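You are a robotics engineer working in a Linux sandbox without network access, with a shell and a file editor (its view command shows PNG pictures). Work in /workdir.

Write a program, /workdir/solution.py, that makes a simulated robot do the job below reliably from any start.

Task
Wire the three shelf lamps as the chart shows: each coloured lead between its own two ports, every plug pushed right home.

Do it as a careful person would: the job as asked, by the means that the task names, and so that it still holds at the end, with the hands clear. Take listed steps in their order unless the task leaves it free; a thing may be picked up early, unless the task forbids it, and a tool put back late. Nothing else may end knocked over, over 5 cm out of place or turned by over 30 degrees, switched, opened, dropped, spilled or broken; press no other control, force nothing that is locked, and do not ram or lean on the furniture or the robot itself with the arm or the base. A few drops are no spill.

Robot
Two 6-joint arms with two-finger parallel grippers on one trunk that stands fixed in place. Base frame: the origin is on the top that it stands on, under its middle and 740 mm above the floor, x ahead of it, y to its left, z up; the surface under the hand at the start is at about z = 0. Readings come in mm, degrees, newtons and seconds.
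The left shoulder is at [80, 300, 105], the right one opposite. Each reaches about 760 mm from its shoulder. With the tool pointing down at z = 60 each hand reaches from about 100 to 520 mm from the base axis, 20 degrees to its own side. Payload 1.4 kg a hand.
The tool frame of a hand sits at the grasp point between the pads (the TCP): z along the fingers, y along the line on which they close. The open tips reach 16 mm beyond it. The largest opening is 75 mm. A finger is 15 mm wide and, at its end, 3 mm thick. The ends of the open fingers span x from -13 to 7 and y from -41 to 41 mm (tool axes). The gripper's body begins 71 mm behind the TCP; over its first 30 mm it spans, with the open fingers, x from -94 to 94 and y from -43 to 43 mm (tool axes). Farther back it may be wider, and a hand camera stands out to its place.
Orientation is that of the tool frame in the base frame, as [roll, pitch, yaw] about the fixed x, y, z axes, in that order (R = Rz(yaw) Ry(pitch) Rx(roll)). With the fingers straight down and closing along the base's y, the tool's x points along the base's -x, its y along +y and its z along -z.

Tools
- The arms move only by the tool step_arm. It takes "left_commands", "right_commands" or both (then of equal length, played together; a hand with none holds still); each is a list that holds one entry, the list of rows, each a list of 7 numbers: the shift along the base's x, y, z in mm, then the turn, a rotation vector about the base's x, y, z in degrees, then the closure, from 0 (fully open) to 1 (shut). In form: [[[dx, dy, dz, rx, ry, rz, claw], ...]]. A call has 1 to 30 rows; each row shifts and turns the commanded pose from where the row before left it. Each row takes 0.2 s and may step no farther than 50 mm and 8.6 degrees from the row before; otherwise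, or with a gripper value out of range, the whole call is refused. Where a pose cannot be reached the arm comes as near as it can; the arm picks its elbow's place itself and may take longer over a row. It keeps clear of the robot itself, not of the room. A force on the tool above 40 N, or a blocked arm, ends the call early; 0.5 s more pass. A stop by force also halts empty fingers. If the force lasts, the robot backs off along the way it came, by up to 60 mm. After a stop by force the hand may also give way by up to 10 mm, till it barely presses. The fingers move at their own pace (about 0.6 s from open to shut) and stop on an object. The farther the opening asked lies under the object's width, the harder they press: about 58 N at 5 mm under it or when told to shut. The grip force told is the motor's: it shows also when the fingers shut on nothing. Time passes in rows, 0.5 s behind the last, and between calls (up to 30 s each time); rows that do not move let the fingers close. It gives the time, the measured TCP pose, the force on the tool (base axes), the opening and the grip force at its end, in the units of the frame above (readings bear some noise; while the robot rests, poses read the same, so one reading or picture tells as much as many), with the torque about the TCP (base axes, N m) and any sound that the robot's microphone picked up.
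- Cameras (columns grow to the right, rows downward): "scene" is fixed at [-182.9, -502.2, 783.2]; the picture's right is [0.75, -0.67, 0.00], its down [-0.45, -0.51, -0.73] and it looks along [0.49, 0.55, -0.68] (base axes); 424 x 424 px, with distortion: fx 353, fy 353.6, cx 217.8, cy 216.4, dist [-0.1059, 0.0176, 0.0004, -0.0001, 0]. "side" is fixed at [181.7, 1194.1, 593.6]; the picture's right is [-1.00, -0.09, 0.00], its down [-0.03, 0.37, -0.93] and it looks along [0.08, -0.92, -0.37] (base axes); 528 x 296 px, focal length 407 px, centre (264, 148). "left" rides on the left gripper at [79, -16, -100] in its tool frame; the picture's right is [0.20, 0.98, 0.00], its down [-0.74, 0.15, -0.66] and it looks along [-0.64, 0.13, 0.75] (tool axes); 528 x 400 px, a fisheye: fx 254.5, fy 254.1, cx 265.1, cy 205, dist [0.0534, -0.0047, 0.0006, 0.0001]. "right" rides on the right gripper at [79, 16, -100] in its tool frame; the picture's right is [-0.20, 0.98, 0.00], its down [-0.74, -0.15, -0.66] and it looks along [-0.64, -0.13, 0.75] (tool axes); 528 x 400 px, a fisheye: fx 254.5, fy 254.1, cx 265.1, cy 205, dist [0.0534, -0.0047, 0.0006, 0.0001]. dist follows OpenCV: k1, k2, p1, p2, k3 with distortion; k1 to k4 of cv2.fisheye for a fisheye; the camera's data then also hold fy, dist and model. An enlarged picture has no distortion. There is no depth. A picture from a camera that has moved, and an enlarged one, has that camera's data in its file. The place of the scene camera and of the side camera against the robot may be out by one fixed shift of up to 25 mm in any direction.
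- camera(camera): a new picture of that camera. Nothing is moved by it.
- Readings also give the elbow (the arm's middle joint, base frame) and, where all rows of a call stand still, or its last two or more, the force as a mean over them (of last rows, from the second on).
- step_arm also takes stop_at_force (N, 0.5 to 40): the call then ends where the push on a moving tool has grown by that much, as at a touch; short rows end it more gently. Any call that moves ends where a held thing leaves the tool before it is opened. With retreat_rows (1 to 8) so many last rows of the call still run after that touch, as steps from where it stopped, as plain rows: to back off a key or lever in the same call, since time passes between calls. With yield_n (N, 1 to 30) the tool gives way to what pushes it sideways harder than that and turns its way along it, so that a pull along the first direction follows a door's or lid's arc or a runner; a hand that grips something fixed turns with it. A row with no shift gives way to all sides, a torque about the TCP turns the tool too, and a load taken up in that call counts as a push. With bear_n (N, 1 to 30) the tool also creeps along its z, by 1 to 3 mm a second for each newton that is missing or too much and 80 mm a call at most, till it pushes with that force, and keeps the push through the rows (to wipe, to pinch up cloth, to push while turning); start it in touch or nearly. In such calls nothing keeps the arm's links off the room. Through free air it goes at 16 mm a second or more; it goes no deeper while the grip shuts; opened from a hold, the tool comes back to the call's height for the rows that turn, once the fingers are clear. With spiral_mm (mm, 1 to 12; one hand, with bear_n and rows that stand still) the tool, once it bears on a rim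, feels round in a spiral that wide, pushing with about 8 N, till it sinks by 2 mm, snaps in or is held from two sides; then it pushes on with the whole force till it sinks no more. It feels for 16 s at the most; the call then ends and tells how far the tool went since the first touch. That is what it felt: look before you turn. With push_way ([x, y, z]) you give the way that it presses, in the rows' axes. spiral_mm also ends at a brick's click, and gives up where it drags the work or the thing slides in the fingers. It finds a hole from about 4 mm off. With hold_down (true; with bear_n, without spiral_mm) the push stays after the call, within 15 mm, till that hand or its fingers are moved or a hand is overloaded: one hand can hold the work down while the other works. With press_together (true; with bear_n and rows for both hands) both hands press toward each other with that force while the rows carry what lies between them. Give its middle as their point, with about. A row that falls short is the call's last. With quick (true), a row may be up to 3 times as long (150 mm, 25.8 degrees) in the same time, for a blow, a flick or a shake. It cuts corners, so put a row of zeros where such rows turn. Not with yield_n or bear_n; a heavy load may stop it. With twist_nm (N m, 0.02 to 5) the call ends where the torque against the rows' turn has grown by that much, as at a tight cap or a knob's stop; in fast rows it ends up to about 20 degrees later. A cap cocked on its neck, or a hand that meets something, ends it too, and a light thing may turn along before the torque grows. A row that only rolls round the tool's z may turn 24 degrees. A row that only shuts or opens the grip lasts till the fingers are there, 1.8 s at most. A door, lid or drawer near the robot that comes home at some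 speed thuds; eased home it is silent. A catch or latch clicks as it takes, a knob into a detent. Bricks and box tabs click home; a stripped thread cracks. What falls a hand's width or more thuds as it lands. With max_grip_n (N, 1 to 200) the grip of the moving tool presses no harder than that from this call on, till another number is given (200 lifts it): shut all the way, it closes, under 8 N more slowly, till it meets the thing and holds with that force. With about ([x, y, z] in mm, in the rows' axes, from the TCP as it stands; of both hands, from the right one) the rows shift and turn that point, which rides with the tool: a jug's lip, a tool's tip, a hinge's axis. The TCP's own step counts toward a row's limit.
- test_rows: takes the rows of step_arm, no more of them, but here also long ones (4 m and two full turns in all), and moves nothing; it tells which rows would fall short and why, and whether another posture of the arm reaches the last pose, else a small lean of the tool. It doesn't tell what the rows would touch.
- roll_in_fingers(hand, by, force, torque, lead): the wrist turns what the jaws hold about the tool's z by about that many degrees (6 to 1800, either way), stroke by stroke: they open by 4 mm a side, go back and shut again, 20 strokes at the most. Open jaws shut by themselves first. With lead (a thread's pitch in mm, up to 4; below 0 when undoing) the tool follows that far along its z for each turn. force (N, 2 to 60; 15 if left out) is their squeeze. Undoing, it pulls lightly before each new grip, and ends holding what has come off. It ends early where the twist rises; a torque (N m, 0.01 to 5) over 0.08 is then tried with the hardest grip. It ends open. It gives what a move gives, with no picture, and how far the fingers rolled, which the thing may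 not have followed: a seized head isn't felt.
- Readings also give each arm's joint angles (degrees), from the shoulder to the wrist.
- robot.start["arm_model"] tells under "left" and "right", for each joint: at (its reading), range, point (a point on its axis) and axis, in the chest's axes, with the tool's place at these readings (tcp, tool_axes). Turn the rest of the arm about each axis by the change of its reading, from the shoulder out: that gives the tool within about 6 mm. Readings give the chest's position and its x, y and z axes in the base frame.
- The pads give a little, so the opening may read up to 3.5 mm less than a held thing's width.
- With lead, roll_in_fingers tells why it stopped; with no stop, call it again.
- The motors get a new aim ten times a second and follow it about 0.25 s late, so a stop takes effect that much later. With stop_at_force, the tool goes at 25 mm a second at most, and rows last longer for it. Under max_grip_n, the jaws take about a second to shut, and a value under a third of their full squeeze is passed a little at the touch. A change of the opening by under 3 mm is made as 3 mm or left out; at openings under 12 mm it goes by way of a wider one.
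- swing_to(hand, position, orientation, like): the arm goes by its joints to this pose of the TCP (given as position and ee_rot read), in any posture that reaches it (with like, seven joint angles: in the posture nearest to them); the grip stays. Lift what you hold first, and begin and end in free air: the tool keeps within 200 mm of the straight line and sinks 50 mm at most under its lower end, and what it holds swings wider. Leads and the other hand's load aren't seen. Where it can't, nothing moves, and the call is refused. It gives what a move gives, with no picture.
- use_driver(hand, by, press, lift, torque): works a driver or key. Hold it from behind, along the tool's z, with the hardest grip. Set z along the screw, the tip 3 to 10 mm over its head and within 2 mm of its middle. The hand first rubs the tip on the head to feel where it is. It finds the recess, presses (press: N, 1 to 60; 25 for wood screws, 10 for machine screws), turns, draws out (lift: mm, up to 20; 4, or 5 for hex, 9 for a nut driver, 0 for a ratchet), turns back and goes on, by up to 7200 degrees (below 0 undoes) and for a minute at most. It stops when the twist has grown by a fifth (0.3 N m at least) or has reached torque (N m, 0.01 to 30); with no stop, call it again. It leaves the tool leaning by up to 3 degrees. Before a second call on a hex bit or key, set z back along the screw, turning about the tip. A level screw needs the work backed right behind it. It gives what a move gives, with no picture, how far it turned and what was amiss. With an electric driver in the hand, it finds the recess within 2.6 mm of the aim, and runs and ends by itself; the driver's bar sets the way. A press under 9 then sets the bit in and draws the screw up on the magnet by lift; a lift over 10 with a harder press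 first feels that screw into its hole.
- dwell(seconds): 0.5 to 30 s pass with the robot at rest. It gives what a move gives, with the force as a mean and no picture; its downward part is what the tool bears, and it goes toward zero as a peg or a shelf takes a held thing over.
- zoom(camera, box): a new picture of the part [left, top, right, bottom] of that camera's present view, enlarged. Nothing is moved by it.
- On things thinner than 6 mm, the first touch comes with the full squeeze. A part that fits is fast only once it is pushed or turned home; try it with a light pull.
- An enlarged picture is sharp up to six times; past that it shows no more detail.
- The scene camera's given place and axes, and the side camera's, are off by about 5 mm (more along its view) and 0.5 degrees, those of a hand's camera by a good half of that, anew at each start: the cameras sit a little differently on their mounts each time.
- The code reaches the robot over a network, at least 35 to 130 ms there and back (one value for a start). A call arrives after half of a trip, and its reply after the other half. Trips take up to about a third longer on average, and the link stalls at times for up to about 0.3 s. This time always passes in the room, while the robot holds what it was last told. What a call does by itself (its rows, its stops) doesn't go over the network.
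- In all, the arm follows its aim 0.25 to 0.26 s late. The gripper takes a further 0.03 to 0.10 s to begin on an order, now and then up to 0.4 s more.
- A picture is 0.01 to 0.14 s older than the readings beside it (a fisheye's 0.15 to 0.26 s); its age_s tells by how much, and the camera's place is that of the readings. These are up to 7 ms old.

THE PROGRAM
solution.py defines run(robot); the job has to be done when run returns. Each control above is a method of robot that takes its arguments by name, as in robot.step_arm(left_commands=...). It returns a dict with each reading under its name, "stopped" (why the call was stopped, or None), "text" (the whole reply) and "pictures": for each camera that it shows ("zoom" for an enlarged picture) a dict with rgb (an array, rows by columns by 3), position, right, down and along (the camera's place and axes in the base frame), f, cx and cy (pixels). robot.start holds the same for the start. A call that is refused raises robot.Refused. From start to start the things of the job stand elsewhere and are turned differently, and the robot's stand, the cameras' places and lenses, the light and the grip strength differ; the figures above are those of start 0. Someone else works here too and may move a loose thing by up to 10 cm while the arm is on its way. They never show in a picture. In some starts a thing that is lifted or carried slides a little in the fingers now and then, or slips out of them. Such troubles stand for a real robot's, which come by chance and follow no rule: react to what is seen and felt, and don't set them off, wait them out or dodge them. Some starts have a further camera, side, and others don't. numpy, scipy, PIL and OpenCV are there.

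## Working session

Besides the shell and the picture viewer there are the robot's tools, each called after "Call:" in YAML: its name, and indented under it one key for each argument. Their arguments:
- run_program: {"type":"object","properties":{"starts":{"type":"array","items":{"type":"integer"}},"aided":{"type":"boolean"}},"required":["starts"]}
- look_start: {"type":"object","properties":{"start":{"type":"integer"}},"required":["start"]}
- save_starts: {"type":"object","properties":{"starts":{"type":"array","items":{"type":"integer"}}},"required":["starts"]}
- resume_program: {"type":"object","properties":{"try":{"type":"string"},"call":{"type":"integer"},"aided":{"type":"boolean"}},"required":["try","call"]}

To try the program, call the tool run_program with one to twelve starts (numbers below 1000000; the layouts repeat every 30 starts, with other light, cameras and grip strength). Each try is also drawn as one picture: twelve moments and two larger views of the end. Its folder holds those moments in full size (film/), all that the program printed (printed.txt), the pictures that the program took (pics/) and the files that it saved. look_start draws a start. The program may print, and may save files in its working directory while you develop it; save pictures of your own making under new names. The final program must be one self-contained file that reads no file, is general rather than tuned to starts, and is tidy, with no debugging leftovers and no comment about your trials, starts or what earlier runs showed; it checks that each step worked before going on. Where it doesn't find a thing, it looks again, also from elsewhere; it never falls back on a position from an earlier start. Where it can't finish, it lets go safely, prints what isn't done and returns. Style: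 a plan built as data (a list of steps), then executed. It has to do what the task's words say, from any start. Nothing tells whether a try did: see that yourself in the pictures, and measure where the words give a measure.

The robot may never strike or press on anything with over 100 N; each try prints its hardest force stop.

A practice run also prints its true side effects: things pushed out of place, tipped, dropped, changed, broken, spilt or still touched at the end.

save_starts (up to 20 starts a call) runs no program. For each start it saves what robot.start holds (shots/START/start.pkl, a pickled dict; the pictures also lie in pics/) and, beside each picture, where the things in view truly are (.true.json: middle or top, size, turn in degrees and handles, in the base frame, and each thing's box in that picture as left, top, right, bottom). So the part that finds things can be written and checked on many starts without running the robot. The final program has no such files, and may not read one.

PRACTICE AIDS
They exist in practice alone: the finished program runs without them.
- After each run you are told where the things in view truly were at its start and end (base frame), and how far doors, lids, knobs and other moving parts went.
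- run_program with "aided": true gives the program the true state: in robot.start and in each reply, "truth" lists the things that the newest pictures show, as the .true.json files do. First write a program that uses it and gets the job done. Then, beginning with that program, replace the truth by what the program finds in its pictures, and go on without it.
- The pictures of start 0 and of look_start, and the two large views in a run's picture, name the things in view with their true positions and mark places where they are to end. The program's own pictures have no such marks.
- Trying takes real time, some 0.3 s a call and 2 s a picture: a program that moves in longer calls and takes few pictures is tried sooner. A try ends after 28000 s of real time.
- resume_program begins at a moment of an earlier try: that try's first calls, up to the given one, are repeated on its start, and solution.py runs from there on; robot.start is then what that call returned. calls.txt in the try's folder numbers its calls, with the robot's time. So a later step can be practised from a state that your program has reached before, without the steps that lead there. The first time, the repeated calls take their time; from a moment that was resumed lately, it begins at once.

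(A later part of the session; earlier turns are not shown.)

```bash
cd /workdir; grep -E 'TRIAL|PRESS|peak|stopped|PROBE' runs/024_*/log.txt | cut -c1-260 | head -150
```

```text
runs/024_start0/log.txt:    0 c1 PROBE -50 0 -45 20 left hand would fall short: row 26, 27, 28 (row 26: the arm would meet the robot's body; short by 11.0 mm and 0.0 degrees; no clear posture reaches the last pose from here)
runs/024_start0/log.txt:    0 c2 PROBE -50 0 -45 100 every row is in reach
runs/024_start0/log.txt:    0 c3 PROBE -50 0 0 20 left hand would fall short: row 23, 24, 25, 26, 27, 28 (row 23: the arm would meet the robot's body; short by 9.0 mm and 0.0 degrees; no clear posture reaches the last pose from here; it does with the tool turn
runs/024_start0/log.txt:    0 c4 PROBE -50 0 0 100 every row is in reach
runs/024_start0/log.txt:    0 c5 PROBE -50 0 45 20 every row is in reach
runs/024_start0/log.txt:    0 c6 PROBE -50 0 45 100 every row is in reach
runs/024_start0/log.txt:    0 c7 PROBE -50 35 -45 20 left hand would fall short: row 23, 24, 25, 26, 27, 28 (row 23: the arm would meet the robot's body; short by 3.0 mm and 0.0 degrees; no clear posture reaches the last pose from here)
runs/024_start0/log.txt:    0 c8 PROBE -50 35 -45 100 every row is in reach
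runs/024_start0/log.txt:    0 c9 PROBE -50 35 0 20 left hand would fall short: row 13, 14, 15, 16, 17, 18, 19, 20, 21, 22, 23, 24, 25, 26, 27, 28 (row 13: the arm would meet the robot's body; short by 4.0 mm and 0.0 degrees; no clear posture reaches the last p
runs/024_start0/log.txt:    0 c10 PROBE -50 35 0 100 left hand would fall short: row 18, 19, 20, 21, 22, 23, 24, 25, 26, 27, 28 (row 18: the arm would meet the robot's body; short by 9.0 mm and 0.0 degrees; no clear posture reaches the last pose from here; it 
runs/024_start0/log.txt:    0 c11 PROBE -50 35 45 20 left hand would fall short: row 27, 28 (row 27: the arm would meet the robot's body; short by 4.0 mm and 0.0 degrees; no clear posture reaches the last pose from here; it does with the tool turned by [3.0, 3
runs/024_start0/log.txt:    0 c12 PROBE -50 35 45 100 every row is in reach
runs/024_start0/log.txt:    0 c13 PROBE 0 0 -45 20 left hand would fall short: row 27, 28 (row 27: the arm would meet the robot's body; short by 3.0 mm and 0.0 degrees; no clear posture reaches the last pose from here; it does with the tool turned by [-11.0, 1
runs/024_start0/log.txt:    0 c14 PROBE 0 0 -45 100 every row is in reach
runs/024_start0/log.txt:    0 c15 PROBE 0 0 0 20 left hand would fall short: row 23, 24, 25, 26, 27, 28 (row 23: the arm would meet the robot's body; short by 10.0 mm and 0.0 degrees; no clear posture reaches the last pose from here; it does with the tool turn
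runs/024_start0/log.txt:    0 c16 PROBE 0 0 0 100 every row is in reach
runs/024_start0/log.txt:    0 c17 PROBE 0 0 45 20 every row is in reach
runs/024_start0/log.txt:    0 c18 PROBE 0 0 45 100 every row is in reach
runs/024_start0/log.txt:    0 c19 PROBE 0 35 -45 20 left hand would fall short: row 22, 23, 24, 25, 26, 27, 28 (row 22: the arm would meet the robot's body; short by 4.0 mm and 0.0 degrees; no clear posture reaches the last pose from here; it does with the too
runs/024_start0/log.txt:    0 c20 PROBE 0 35 -45 100 every row is in reach
runs/024_start0/log.txt:    0 c21 PROBE 0 35 0 20 left hand would fall short: row 18, 19, 20, 21, 22, 23, 24, 25, 26, 27, 28 (row 18: the arm would meet the robot's body; short by 9.0 mm and 0.0 degrees; no clear posture reaches the last pose from here)
runs/024_start0/log.txt:    0 c22 PROBE 0 35 0 100 left hand would fall short: row 18, 19, 20, 21, 22, 23, 24, 25, 26, 27, 28 (row 18: the arm would meet the robot's body; short by 10.0 mm and 0.0 degrees; no clear posture reaches the last pose from here; it d
runs/024_start0/log.txt:    0 c23 PROBE 0 35 45 20 left hand would fall short: row 27, 28 (row 27: the arm would meet the robot's body; short by 4.0 mm and 0.0 degrees; no clear posture reaches the last pose from here; it does with the tool turned by [-21.0, 2
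runs/024_start0/log.txt:    0 c24 PROBE 0 35 45 100 every row is in reach
runs/024_start0/log.txt:    0 c25 PROBE 45 0 -45 20 left hand would fall short: row 27, 28 (row 27: the arm would meet the robot's body; short by 4.0 mm and 0.0 degrees; no clear posture reaches the last pose from here; it does with the tool turned by [-15.0, 
runs/024_start0/log.txt:    0 c26 PROBE 45 0 -45 100 every row is in reach
runs/024_start0/log.txt:    0 c27 PROBE 45 0 0 20 left hand would fall short: row 23, 24, 25, 26, 27, 28 (row 23: the arm would meet the robot's body; short by 11.0 mm and 0.0 degrees; no clear posture reaches the last pose from here; it does with the tool tur
runs/024_start0/log.txt:    0 c28 PROBE 45 0 0 100 every row is in reach
runs/024_start0/log.txt:    0 c29 PROBE 45 0 45 20 left hand would fall short: row 26, 27, 28 (row 26: the arm would meet the robot's body; short by 5.0 mm and 0.0 degrees; no clear posture reaches the last pose from here)
runs/024_start0/log.txt:    0 c30 PROBE 45 0 45 100 every row is in reach
runs/024_start0/log.txt:    0 c31 PROBE 45 35 -45 20 left hand would fall short: row 17, 18, 19, 20, 21, 22, 23, 24, 25, 26, 27, 28 (row 17: the arm would meet the robot's body; short by 3.0 mm and 0.0 degrees; no clear posture reaches the last pose from here)
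runs/024_start0/log.txt:    0 c32 PROBE 45 35 -45 100 every row is in reach
runs/024_start0/log.txt:    0 c33 PROBE 45 35 0 20 left hand would fall short: row 18, 19, 20, 21, 22, 23, 24, 25, 26, 27, 28 (row 18: the arm would meet the robot's body; short by 10.0 mm and 0.0 degrees; no clear posture reaches the last pose from here)
runs/024_start0/log.txt:    0 c34 PROBE 45 35 0 100 left hand would fall short: row 18, 19, 20, 21, 22, 23, 24, 25, 26, 27, 28 (row 18: the arm would meet the robot's body; short by 12.0 mm and 0.0 degrees; no clear posture reaches the last pose from here; it 
runs/024_start0/log.txt:    0 c35 PROBE 45 35 45 20 left hand would fall short: row 24, 25, 26, 27, 28 (row 24: the arm would meet the robot's body; short by 3.0 mm and 0.0 degrees; no clear posture reaches the last pose from here)
runs/024_start0/log.txt:    0 c36 PROBE 45 35 45 100 every row is in reach
runs/024_start0/log.txt:   81 c79 TRIAL 0 2.2 0 0
runs/024_start0/log.txt:   97 c85    peak [ 9.5 -4.1  2.7  0.4 -1.7 -1.6] dq [-0.9  0.3  0.1 -1.9  1.1  0.3] F [-23.4, -1.3, -3.0]
runs/024_start0/log.txt:  100 c87   PRESS A True [ 2.   0.2  0.8  0.2 -0.8 -0.3] [427.0]
runs/024_start0/log.txt:  104 c91 TRIAL 0 -2.2 0 0
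runs/024_start0/log.txt:  116 c95    peak [ 7.1 -2.3  1.   0.6 -1.2 -1.3] dq [-0.7  0.1 -0.5 -0.8  0.6  0.4] F [-24.0, -3.2, -1.1]
runs/024_start0/log.txt:  118 c97   PRESS A True [-0.8  2.2 -1.2  0.3 -0.3  0.2] [427.0]
runs/024_start0/log.txt:  123 c101 TRIAL 2.2 0 0 0
runs/024_start0/log.txt:  135 c105     ~ r [-18.7 -40.   45.9] F [0.1, -0.3, -1.8] ['heard: snap', 'stopped in row 6 (right hand): the arm was blocked; the commanded pose is now the measured one']
runs/024_start0/log.txt:  135 c105    stopped the right arm did not get there: stopped in row 6 (right hand): the arm was blocked; the commanded pose is now the measured one
runs/024_start0/log.txt:  135 c106   PRESS A True [ 1.9 -0.4 -0.9  0.2 -0.3 -0.4] [427.0]
runs/024_start0/log.txt:  140 c110 TRIAL -2.2 0 0 0
runs/024_start0/log.txt:  152 c114     ~ r [-18.2 -40.5  46.3] F [0.7, 0.1, -0.7] ['heard: snap', 'stopped in row 6 (right hand): the arm was blocked; the commanded pose is now the measured one']
runs/024_start0/log.txt:  152 c114    stopped the right arm did not get there: stopped in row 6 (right hand): the arm was blocked; the commanded pose is now the measured one
runs/024_start0/log.txt:  152 c115   PRESS A True [ 1.8 -0.7 -0.5  0.8 -0.3 -0.4] [427.0]
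runs/024_start0/log.txt:  157 c119 TRIAL 0 0 6 0
runs/024_start0/log.txt:  171 c124    peak [ 1.8 -1.9  1.9  0.1  5.7 -1.2] dq [-0.3  0.2 -0.5  0.1  0.4  0.7] F [-29.8, -7.0, -3.6]
runs/024_start0/log.txt:  173 c126   PRESS A False [-4.9 -0.5  0.4 -0.   6.7 -0.1] [422.0]
runs/024_start0/log.txt:  176 c127    peak [ 3.5 -2.3  1.   0.3  4.8 -1.9] dq [-0.3 -0.1  0.4 -0.9  1.1  1.4] F [-28.8, -3.6, -2.4]
runs/024_start0/log.txt:  178 c129   PRESS rock False [-3.5 -0.2  0.1 -0.1  6.  -0.5] [423.0]
runs/024_start0/log.txt:  181 c130     ~ r [-19.9 -40.3  49.3] F [-0.5, -0.6, -0.6] ['stopped in row 10 (right hand): the arm was blocked; the commanded pose is now the measured one']
runs/024_start0/log.txt:  181 c130    stopped the right arm did not get there: stopped in row 10 (right hand): the arm was blocked; the commanded pose is now the measured one
runs/024_start0/log.txt:  181 c131   PRESS hard False [-2.  -0.6  0.8  0.   5.8 -0.6] [423.0]
runs/024_start0/log.txt:  186 c135 TRIAL 0 0 -6 0
runs/024_start0/log.txt:  206 c142    peak [ 1.5 -2.2 -0.1  0.2 -6.2 -1. ] dq [-0.4  0.1 -0.3  0.   0.2  0.6] F [-29.5, -6.0, -1.7]
runs/024_start0/log.txt:  208 c144   PRESS A False [-4.7  0.  -2.   0.1 -5.3  0.1] [422.0]
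runs/024_start0/log.txt:  212 c145     ~ r [-19.8 -39.8  42.6] F [-0.3, -1.3, -0.4] ['heard: snap', 'stopped in row 13 (right hand): the arm was blocked; the commanded pose is now the measured one']
runs/024_start0/log.txt:  212 c145    stopped the right arm did not get there: stopped in row 13 (right hand): the arm was blocked; the commanded pose is now the measured one
runs/024_start0/log.txt:  212 c146   PRESS rock True [-0.1 -0.1 -1.8 -0.5 -6.8 -0.5] [426.0]
runs/024_start0/log.txt:  216 c150 TRIAL 0 0 0 5
runs/024_start0/log.txt:  230 c155    peak [ 2.9 -2.4  1.7  0.5 -0.6  3.8] dq [-0.5  0.  -0.3 -0.3  0.2  0.8] F [-28.3, -5.3, -2.4]
runs/024_start0/log.txt:  232 c157   PRESS A False [-1.8 -0.3  0.2  0.4 -0.1  4.3] [425.0]
runs/024_start0/log.txt:  236 c158    peak [ 6.1 -2.2  1.3  0.5 -2.6  1.3] dq [ 0.  -0.3  0.8 -2.   2.5  3.1] F [-29.7, -1.9, -1.9]
runs/024_start0/log.txt:  238 c160   PRESS rock True [-1.   0.1 -0.2  0.3 -1.3  3. ] [426.0]
runs/024_start0/log.txt:  242 c164 TRIAL 0 0 0 -5
runs/024_start0/log.txt:  262 c171     ~ r [-21.2 -37.8  46.2] F [-0.8, -1.0, -1.7] ['stopped in row 6 (right hand): the arm was blocked; the commanded pose is now the measured one']
runs/024_start0/log.txt:  262 c171    stopped the right arm did not get there: stopped in row 6 (right hand): the arm was blocked; the commanded pose is now the measured one
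runs/024_start0/log.txt:  262 c172   PRESS A False [-3.   0.4 -0.4 -0.1  0.6 -5.2] [423.0]
runs/024_start0/log.txt:  266 c173    peak [ 5.6 -1.8  0.7 -0.1 -1.6 -6.2] dq [-0.3  0.2  0.  -1.1  1.4  0.5] F [-28.1, -3.9, -2.5]
runs/024_start0/log.txt:  268 c175   PRESS rock True [-0.9  0.1 -0.9 -0.4 -0.5 -5.1] [426.0]
runs/024_start1/log.txt:    0 c1 PROBE -50 0 -45 20 left hand would fall short: row 26, 27, 28 (row 26: the arm would meet the robot's body; short by 11.0 mm and 0.0 degrees; no clear posture reaches the last pose from here)
runs/024_start1/log.txt:    0 c2 PROBE -50 0 -45 100 every row is in reach
runs/024_start1/log.txt:    0 c3 PROBE -50 0 0 20 left hand would fall short: row 23, 24, 25, 26, 27, 28 (row 23: the arm would meet the robot's body; short by 9.0 mm and 0.0 degrees; no clear posture reaches the last pose from here; it does with the tool turn
runs/024_start1/log.txt:    0 c4 PROBE -50 0 0 100 every row is in reach
runs/024_start1/log.txt:    0 c5 PROBE -50 0 45 20 every row is in reach
runs/024_start1/log.txt:    0 c6 PROBE -50 0 45 100 every row is in reach
runs/024_start1/log.txt:    0 c7 PROBE -50 35 -45 20 left hand would fall short: row 23, 24, 25, 26, 27, 28 (row 23: the arm would meet the robot's body; short by 3.0 mm and 0.0 degrees; no clear posture reaches the last pose from here)
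runs/024_start1/log.txt:    0 c8 PROBE -50 35 -45 100 every row is in reach
runs/024_start1/log.txt:    0 c9 PROBE -50 35 0 20 left hand would fall short: row 13, 14, 15, 16, 17, 18, 19, 20, 21, 22, 23, 24, 25, 26, 27, 28 (row 13: the arm would meet the robot's body; short by 4.0 mm and 0.0 degrees; no clear posture reaches the last p
runs/024_start1/log.txt:    0 c10 PROBE -50 35 0 100 left hand would fall short: row 18, 19, 20, 21, 22, 23, 24, 25, 26, 27, 28 (row 18: the arm would meet the robot's body; short by 9.0 mm and 0.0 degrees; no clear posture reaches the last pose from here; it 
runs/024_start1/log.txt:    0 c11 PROBE -50 35 45 20 left hand would fall short: row 27, 28 (row 27: the arm would meet the robot's body; short by 4.0 mm and 0.0 degrees; no clear posture reaches the last pose from here; it does with the tool turned by [3.0, 3
runs/024_start1/log.txt:    0 c12 PROBE -50 35 45 100 every row is in reach
runs/024_start1/log.txt:    0 c13 PROBE 0 0 -45 20 left hand would fall short: row 27, 28 (row 27: the arm would meet the robot's body; short by 3.0 mm and 0.0 degrees; no clear posture reaches the last pose from here; it does with the tool turned by [-11.0, 1
runs/024_start1/log.txt:    0 c14 PROBE 0 0 -45 100 every row is in reach
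runs/024_start1/log.txt:    0 c15 PROBE 0 0 0 20 left hand would fall short: row 23, 24, 25, 26, 27, 28 (row 23: the arm would meet the robot's body; short by 10.0 mm and 0.0 degrees; no clear posture reaches the last pose from here; it does with the tool turn
runs/024_start1/log.txt:    0 c16 PROBE 0 0 0 100 every row is in reach
runs/024_start1/log.txt:    0 c17 PROBE 0 0 45 20 every row is in reach
runs/024_start1/log.txt:    0 c18 PROBE 0 0 45 100 every row is in reach
runs/024_start1/log.txt:    0 c19 PROBE 0 35 -45 20 left hand would fall short: row 22, 23, 24, 25, 26, 27, 28 (row 22: the arm would meet the robot's body; short by 3.0 mm and 0.0 degrees; no clear posture reaches the last pose from here; it does with the too
runs/024_start1/log.txt:    0 c20 PROBE 0 35 -45 100 every row is in reach
runs/024_start1/log.txt:    0 c21 PROBE 0 35 0 20 left hand would fall short: row 18, 19, 20, 21, 22, 23, 24, 25, 26, 27, 28 (row 18: the arm would meet the robot's body; short by 9.0 mm and 0.0 degrees; no clear posture reaches the last pose from here)
runs/024_start1/log.txt:    0 c22 PROBE 0 35 0 100 left hand would fall short: row 18, 19, 20, 21, 22, 23, 24, 25, 26, 27, 28 (row 18: the arm would meet the robot's body; short by 10.0 mm and 0.0 degrees; no clear posture reaches the last pose from here; it d
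runs/024_start1/log.txt:    0 c23 PROBE 0 35 45 20 left hand would fall short: row 27, 28 (row 27: the arm would meet the robot's body; short by 5.0 mm and 0.0 degrees; no clear posture reaches the last pose from here; it does with the tool turned by [-21.0, 2
runs/024_start1/log.txt:    0 c24 PROBE 0 35 45 100 every row is in reach
runs/024_start1/log.txt:    0 c25 PROBE 45 0 -45 20 left hand would fall short: row 27, 28 (row 27: the arm would meet the robot's body; short by 4.0 mm and 0.0 degrees; no clear posture reaches the last pose from here; it does with the tool turned by [-15.0, 
runs/024_start1/log.txt:    0 c26 PROBE 45 0 -45 100 every row is in reach
runs/024_start1/log.txt:    0 c27 PROBE 45 0 0 20 left hand would fall short: row 23, 24, 25, 26, 27, 28 (row 23: the arm would meet the robot's body; short by 11.0 mm and 0.0 degrees; no clear posture reaches the last pose from here; it does with the tool tur
runs/024_start1/log.txt:    0 c28 PROBE 45 0 0 100 every row is in reach
runs/024_start1/log.txt:    0 c29 PROBE 45 0 45 20 left hand would fall short: row 26, 27, 28 (row 26: the arm would meet the robot's body; short by 5.0 mm and 0.0 degrees; no clear posture reaches the last pose from here)
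runs/024_start1/log.txt:    0 c30 PROBE 45 0 45 100 every row is in reach
runs/024_start1/log.txt:    0 c31 PROBE 45 35 -45 20 left hand would fall short: row 18, 19, 20, 21, 22, 23, 24, 25, 26, 27, 28 (row 18: the arm would meet the robot's body; short by 9.0 mm and 0.0 degrees; no clear posture reaches the last pose from here)
runs/024_start1/log.txt:    0 c32 PROBE 45 35 -45 100 every row is in reach
runs/024_start1/log.txt:    0 c33 PROBE 45 35 0 20 left hand would fall short: row 18, 19, 20, 21, 22, 23, 24, 25, 26, 27, 28 (row 18: the arm would meet the robot's body; short by 10.0 mm and 0.0 degrees; no clear posture reaches the last pose from here)
runs/024_start1/log.txt:    0 c34 PROBE 45 35 0 100 left hand would fall short: row 18, 19, 20, 21, 22, 23, 24, 25, 26, 27, 28 (row 18: the arm would meet the robot's body; short by 12.0 mm and 0.0 degrees; no clear posture reaches the last pose from here; it 
runs/024_start1/log.txt:    0 c35 PROBE 45 35 45 20 left hand would fall short: row 24, 25, 26, 27, 28 (row 24: the arm would meet the robot's body; short by 3.0 mm and 0.0 degrees; no clear posture reaches the last pose from here)
runs/024_start1/log.txt:    0 c36 PROBE 45 35 45 100 every row is in reach
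runs/024_start1/log.txt:   81 c79 TRIAL 0 2.2 0 0
runs/024_start1/log.txt:  104 c87     ~ l [-20.6 199.4  46.4] F [2.8, -0.3, -2.7] ['heard: snap', 'stopped in row 6 (left hand): the arm was blocked; the commanded pose is now the measured one']
runs/024_start1/log.txt:  104 c87    stopped the left arm did not get there: stopped in row 6 (left hand): the arm was blocked; the commanded pose is now the measured one
runs/024_start1/log.txt:  104 c88   PRESS A True [ 2.7  1.7  0.6  0.1 -0.9  0.6] [427.0]
runs/024_start1/log.txt:  108 c92 TRIAL 0 -2.2 0 0
runs/024_start1/log.txt:  123 c97     ~ l [-21.3 198.5  44.7] F [1.0, -1.0, -1.8] ['heard: snap', 'stopped in row 6 (left hand): the arm was blocked; the commanded pose is now the measured one']
runs/024_start1/log.txt:  123 c97    stopped the left arm did not get there: stopped in row 6 (left hand): the arm was blocked; the commanded pose is now the measured one
runs/024_start1/log.txt:  123 c98   PRESS A True [ 1.7  0.7 -0.9 -0.3 -0.7  0.5] [427.0]
runs/024_start1/log.txt:  128 c102 TRIAL 2.2 0 0 0
runs/024_start1/log.txt:  145 c108     ~ l [-20.  198.8  45.1] F [-0.6, -1.4, -1.1] ['heard: snap', 'stopped in row 6 (left hand): the arm was blocked; the commanded pose is now the measured one']
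runs/024_start1/log.txt:  145 c108    stopped the left arm did not get there: stopped in row 6 (left hand): the arm was blocked; the commanded pose is now the measured one
runs/024_start1/log.txt:  145 c109   PRESS A True [ 0.8  0.8 -0.4 -0.4 -0.1  0.2] [427.0]
runs/024_start1/log.txt:  150 c113 TRIAL -2.2 0 0 0
runs/024_start1/log.txt:  162 c117    peak [ 5.1  2.4  0.9  0.5 -1.6  1.3] dq [-0.4  0.   0.2 -1.3  1.4  0.3] F [-32.9, 3.3, -2.5]
runs/024_start1/log.txt:  164 c119   PRESS A True [-1.2  0.3 -1.3  0.4 -0.4  0.6] [426.0]
runs/024_start1/log.txt:  169 c123 TRIAL 0 0 6 0
runs/024_start1/log.txt:  183 c128     ~ l [-21.8 198.9  49. ] F [-0.3, -0.7, 1.1] ['stopped in row 6 (left hand): the arm was blocked (hand on something outside); the commanded pose is now the measured one']
runs/024_start1/log.txt:  183 c128    stopped the left arm did not get there: stopped in row 6 (left hand): the arm was blocked (hand on something outside); the commanded pose is now the measured one
runs/024_start1/log.txt:  183 c129   PRESS A False [-4.5  0.9  1.2  0.2  6.3  0. ] [421.0]
runs/024_start1/log.txt:  186 c130     ~ l [-22.5 198.6  50.4] F [-3.1, -0.8, 0.6] ['stopped in row 10 (left hand): the arm was blocked (hand on something outside); the commanded pose is now the measured one']
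runs/024_start1/log.txt:  186 c130    stopped the left arm did not get there: stopped in row 10 (left hand): the arm was blocked (hand on something outside); the commanded pose is now the measured one
runs/024_start1/log.txt:  186 c131   PRESS rock False [-5.9  1.   1.9  0.6  8.9  1. ] [420.0]
runs/024_start1/log.txt:  188 c132     ~ l [-21.6 199.   50.4] F [0.6, -1.7, 0.6] ['stopped in row 9 (left hand): the arm was blocked (hand on something outside); the commanded pose is now the measured one']
runs/024_start1/log.txt:  188 c132    stopped the left arm did not get there: stopped in row 9 (left hand): the arm was blocked (hand on something outside); the commanded pose is now the measured one
runs/024_start1/log.txt:  188 c133   PRESS hard False [-4.8  1.3  2.   0.6  8.3  0.4] [420.0]
runs/024_start1/log.txt:  194 c137 TRIAL 0 0 -6 0
runs/024_start1/log.txt:  205 c141     ~ l [-24.5 198.6  42.7] F [0.7, 0.5, -2.3] ['stopped in row 6 (left hand): the arm was blocked; the commanded pose is now the measured one']
runs/024_start1/log.txt:  205 c141    stopped the left arm did not get there: stopped in row 6 (left hand): the arm was blocked; the commanded pose is now the measured one
runs/024_start1/log.txt:  205 c142   PRESS A False [-4.2  0.6 -1.5  0.  -5.8  0. ] [422.0]
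runs/024_start1/log.txt:  208 c143     ~ l [-19.9 197.6  43.1] F [-3.4, 1.6, -2.6] ['heard: snap', 'stopped in row 10 (left hand): the arm was blocked (hand on something outside); the commanded pose is now the measured one']
runs/024_start1/log.txt:  208 c143    stopped the left arm did not get there: stopped in row 10 (left hand): the arm was blocked (hand on something outside); the commanded pose is now the measured one
runs/024_start1/log.txt:  208 c144   PRESS rock True [ 0.2  0.5 -1.3  0.9 -5.4  1.8] [426.0]
runs/024_start1/log.txt:  213 c148 TRIAL 0 0 0 5
runs/024_start1/log.txt:  227 c153     ~ l [-21.7 196.   46.3] F [-0.3, -1.6, -0.1] ['stopped in row 6 (left hand): the arm was blocked; the commanded pose is now the measured one']
runs/024_start1/log.txt:  227 c153    stopped the left arm did not get there: stopped in row 6 (left hand): the arm was blocked; the commanded pose is now the measured one
runs/024_start1/log.txt:  227 c154   PRESS A False [-2.3 -0.1 -0.4 -0.2  0.7  5.4] [423.0]
runs/024_start1/log.txt:  230 c155     ~ l [-22.  195.6  46.7] F [0.0, 0.1, -3.1] ['stopped in row 10 (left hand): the arm was blocked (hand on something outside); the commanded pose is now the measured one']
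runs/024_start1/log.txt:  230 c155    stopped the left arm did not get there: stopped in row 10 (left hand): the arm was blocked (hand on something outside); the commanded pose is now the measured one
runs/024_start1/log.txt:  230 c156   PRESS rock False [-2.9 -0.3 -0.3  0.4  1.7  5.8] [423.0]
```

```bash
cd /workdir; wc -l src/*.py; cat dev/x7.py; cat dev/dbg.py; cat dev/mk.sh
```

```text
  188 src/a_base.py
  128 src/b_board.py
   32 src/bb_chart.py
   56 src/c_hand.py
  329 src/d_plug.py
  223 src/e_arm.py
   64 src/f_room.py
  618 src/h_job.py
   49 src/i_plan.py
 1687 total


def _rock(arm, home, ry, rz):
    slopes = arm.chain.slopes(home, carry(arm.held, X * 5))[1]
    return np.linalg.solve(slopes, np.r_[0, 0, 0, np.array([0, ry, rz]) @ arm.base()[:3, :3]])


def _press(job, arm, port, name, aims, home):
    text = ""
    try:
        text += arm.play(aims)
        note("   peak", twist_of(inverse(seated_frame(port)) @ arm.tool() @ arm.held), "dq", arm.joints - home, "F", arm.reply[arm.side + "_contact_force"])
        arm.play([home + arm.strain(home, X * force) for force in (18, 12, 6, 2, 0)])
    except Stopped as stop:
        text += stop.text
        note("   stopped", stop)
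    arm.look()
    note("  PRESS", name, "snap" in text, twist_of(inverse(seated_frame(port)) @ arm.tool() @ arm.held), true_depth(port))
    return "snap" in text


def _insert(self, arm, port):
    front = seated_frame(port, -BARREL - 14)
    self.go(arm, front @ inverse(arm.held), height=90)
    trials = ((0, 2.2, 0, 0), (0, -2.2, 0, 0), (2.2, 0, 0, 0), (-2.2, 0, 0, 0), (0, 0, 6, 0), (0, 0, -6, 0), (0, 0, 0, 5), (0, 0, 0, -5))
    for k, (dy, dz, ry, rz) in enumerate(trials):
        offset = np.array([0, dy, dz], float)
        arm.bias = np.zeros(6)
        arm.move(front @ inverse(arm.held), 6)
        self.observe(arm)
        self.measure_hold(arm)
        true = arm.held
        arm.held = true @ pose(X * BARREL, turn([0, -ry, -rz])) @ pose(-X * BARREL)
        note("TRIAL", dy, dz, ry, rz)
        end, lead = self.line_up(arm, port, offset)
        home = arm.joints_for(seated_frame(port, -2) @ pose(offset) @ inverse(arm.held), end)
        arm.held = true
        arm.play(list(np.linspace(end, home, 8)[1:] + lead) + [home + lead / 2 + arm.strain(home, X * force) for force in np.linspace(1, 8, 6)])
        plain = lambda forces: [home + lead / 2 + arm.strain(home, X * force) for force in forces]
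        rocks = [_rock(arm, home, *r) for r in ((0, 0), (0, 0), (4, 0), (4, 0), (0, 4), (0, 4), (-4, 0), (-4, 0), (0, -4), (0, -4), (0, 0))]
        rocked = [aim + r for aim, r in zip(plain((8, 15, 20, 22, 24, 24, 24, 24, 24, 24, 24)), rocks)]
        for name, aims in (("A", plain((11, 14, 17, 20, 22, 24))), ("rock", rocked), ("hard", plain((8, 14, 20, 25, 28, 30, 32)))):
            if _press(self, arm, port, name, aims, home):
                break
        try:
            back = arm.joints_for(front @ inverse(arm.held), home)
            arm.play([home + arm.strain(home, -X * force) for force in (3, 6, 9, 12, 15, 18)] + [back + arm.strain(home, -X * force) for force in (12, 6, 0, 0)])
        except Trouble as trouble:
            note("!!", trouble)
    raise SystemExit


Job.insert = _insert


def _probe(robot, job):
    arm = job.arms[0]
    for bearing, lean, rel, z in product((-50, 0, 45), (0, 35), (-45, 0, 45), (20, 100)):
        way = turn(Z * bearing) @ X
        goal = leaning(np.array([60, 300, z]) + way * 330, bearing + rel, lean)
        first = [*(goal[:3, 3] - arm.aim[:3, 3]).round(1).tolist(), *turn_of(goal[:3, :3] @ arm.aim[:3, :3].T).round(1).tolist(), 0.6]
        try:
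            text = robot.test_rows(left_commands=[[first] + [[*(-way * 8).round(2).tolist(), 0, 0, 0, 0.6]] * 27])["text"]
        except robot.Refused as e:
            text = str(e)
        note("PROBE", bearing, lean, rel, z, text[:500].replace("\n", " "))


def _run(robot):
    job = Job(robot)
    _probe(robot, job)
    for step in preparation(job):
        execute(job, [step])
    port = "splitter 1" if -job.arms[0].base()[1, 3] > 0 else "dimmer out"
    try:
        execute(job, [Step("x", port, job.connect, [port])])
    except SystemExit:
        pass


import pickle, time as _time
np.set_printoptions(precision=1, suppress=True, linewidth=200)
_S = dict(n=0, t=0, calls=0, truth=None, log=open('log.txt', 'w'))
def note(*a):
    print(f"{_S['t']:5.0f} c{_S['calls']}", *a, file=_S['log'], flush=True)
def keep(view, kind, arm, **more):
    _S['n'] += 1; name = f"{_S['n']:03d}{kind}"
    print(f"{_S['t']:5.0f} c{_S['calls']}", '    pic', name, file=_S['log'], flush=True)
    pickle.dump(dict(rgb=view.rgb.astype(np.uint8), f=view.focal[0], fy=view.focal[1], cx=view.centre[0] + .5, cy=view.centre[1] + .5,
                     model='fisheye' if view.fisheye is not None else None, dist=view.fisheye, frame=view.frame, hidden=view.hidden > .5,
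                     mount=arm.mount, side=arm.side, gap=arm.opening, held=arm.held, joints=arm.joints, truth=_S['truth'], **more), open(name + '.pkl', 'wb'))
def trace(arm, L):
    _S['t'] = L['time']
    extra = [l for l in L['text'].split('\n') if not l.startswith(('right_', 'chest', 'left_', 'time', 'stops so far')) and 'joints allow' not in l]
    F = L[arm.side + '_contact_force']
    if extra or np.linalg.norm(F) > 14: note('    ~', arm.side[0], arm.tool()[:3, 3], 'F', F, extra or '')
def true_depth(port):
    t = _S['truth']
    if not t: return ''
    t = t['things'] if isinstance(t, dict) else t
    by = -_S['job'].arms[0].base()[1, 3]
    return [o['centre'][0] for o in t if 'plug' in o['name'] and o['centre'][2] > 25 and abs(o['centre'][1] - by - PORTS[port]) < 18]
_init = Job.__init__
def _job_init(self, robot): _init(self, robot); _S['job'] = self
Job.__init__ = _job_init
class _Spy:
    def __init__(s, r): s.r = r; s.start = r.start; s.Refused = r.Refused
    def __getattr__(s, k):
        def f(**a):
            _S['calls'] += 1; L = getattr(s.r, k)(**a)
            if L.get('truth'): _S['truth'] = L['truth']
            return L
        return f
_run = run
def run(robot): _run(_Spy(robot))
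cd /workdir; cat $(LC_ALL=C ls src/*.py) > dev/all.py
grep -v '#dbg$' dev/all.py > dev/S.py
if [ "$1" = final ]; then cp dev/S.py solution.py; elif [ "$1" = dbg ]; then cat dev/all.py dev/dbg.py $2 > solution.py; fi
```

```bash
cd /workdir; grep -hE 'TRIAL|PRESS' runs/024_start1/log.txt | tail -5 | cut -c1-200; grep -hE 'TRIAL|PRESS' runs/024_start21/log.txt | cut -c1-200; grep -h PROBE runs/024_start0/log.txt | sed -E 's/left hand would fall short: row ([0-9]+).*/\1/' | cut -c10-60 | paste - - - - - -
```

```text
  233 c158   PRESS hard False [-2.5 -0.1 -0.4  0.6  1.3  4.4] [423.0]
  237 c162 TRIAL 0 0 0 -5
  250 c167   PRESS A False [-2.9  1.3 -0.5 -0.5  0.4 -5. ] [422.0]
  252 c169   PRESS rock False [-2.5  1.3 -0.2  0.1  1.8 -2.6] [422.0]
  255 c171   PRESS hard False [-2.2  1.4  0.1  0.3  1.8 -3.4] [422.0]
   77 c78 TRIAL 0 2.2 0 0
   91 c84   PRESS A False [ 1.8 -1.2  1.1 -0.1 -0.3  0.1] [425.0]
   95 c86   PRESS rock True [ 4.  -1.3  1.2 -1.2 -1.8 -1.1] [427.0]
  100 c90 TRIAL 0 -2.2 0 0
  124 c100   PRESS A False [-7.8  1.9  3.   0.3  0.6  0.4] [417.0]
  128 c102   PRESS rock False [-7.3  1.7  2.8 -1.4  0.   0.6] [417.0]
  131 c104   PRESS hard False [-6.1  1.2  3.2 -1.3 -0.1  0.7] [417.0]
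  136 c108 TRIAL 2.2 0 0 0
  154 c116   PRESS A True [ 1.5  0.4 -1.5 -0.2 -0.1 -0.3] [427.0]
  159 c120 TRIAL -2.2 0 0 0
  178 c128   PRESS A True [ 1.3 -0.6 -1.5  0.7 -0.5 -0.2] [427.0]
  182 c132 TRIAL 0 0 6 0
  197 c138   PRESS A False [-3.9 -0.6  0.7  0.2  6.7 -0. ] [421.0]
  201 c140   PRESS rock False [-1.7 -0.4  0.7 -0.7  5.6 -0. ] [423.0]
  204 c142   PRESS hard False [-1.5 -0.5  0.8 -0.7  5.6  0.2] [423.0]
  209 c146 TRIAL 0 0 -6 0
  224 c153   PRESS A False [-7.4  0.9  4.   0.1 -5.5  0.6] [417.0]
  230 c156   PRESS rock False [-7.1  1.   2.5 -0.8 -6.   0.5] [417.0]
  233 c158   PRESS hard False [-6.5  0.8  2.9 -0.8 -6.   0.6] [417.0]
  237 c162 TRIAL 0 0 0 5
  254 c169   PRESS A False [-2.7 -1.  -0.4  0.2  0.3  5. ] [423.0]
  258 c171   PRESS rock True [ 1.8 -0.8 -0.9 -0.2 -1.2  4. ] [426.0]
  263 c175 TRIAL 0 0 0 -5
  284 c184   PRESS A True [-1.1  0.1 -0.6 -0.2  0.1 -4.6] [427.0]
PROBE -50 0 -45 20 26	PROBE -50 0 -45 100 every row is in reach	PROBE -50 0 0 20 23	PROBE -50 0 0 100 every row is in reach	PROBE -50 0 45 20 every row is in reach	PROBE -50 0 45 100 every row is in reach
PROBE -50 35 -45 20 23	PROBE -50 35 -45 100 every row is in reach	PROBE -50 35 0 20 13	 PROBE -50 35 0 100 18	 PROBE -50 35 45 20 27	 PROBE -50 35 45 100 every row is in reach
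 PROBE 0 0 -45 20 27	 PROBE 0 0 -45 100 every row is in reach	 PROBE 0 0 0 20 23	 PROBE 0 0 0 100 every row is in reach	 PROBE 0 0 45 20 every row is in reach	 PROBE 0 0 45 100 every row is in reach
 PROBE 0 35 -45 20 22	 PROBE 0 35 -45 100 every row is in reach	 PROBE 0 35 0 20 18	 PROBE 0 35 0 100 18	 PROBE 0 35 45 20 27	 PROBE 0 35 45 100 every row is in reach
 PROBE 45 0 -45 20 27	 PROBE 45 0 -45 100 every row is in reach	 PROBE 45 0 0 20 23	 PROBE 45 0 0 100 every row is in reach	 PROBE 45 0 45 20 26	 PROBE 45 0 45 100 every row is in reach
 PROBE 45 35 -45 20 17	 PROBE 45 35 -45 100 every row is in reach	 PROBE 45 35 0 20 18	 PROBE 45 35 0 100 18	 PROBE 45 35 45 20 24	 PROBE 45 35 45 100 every row is in reach
```

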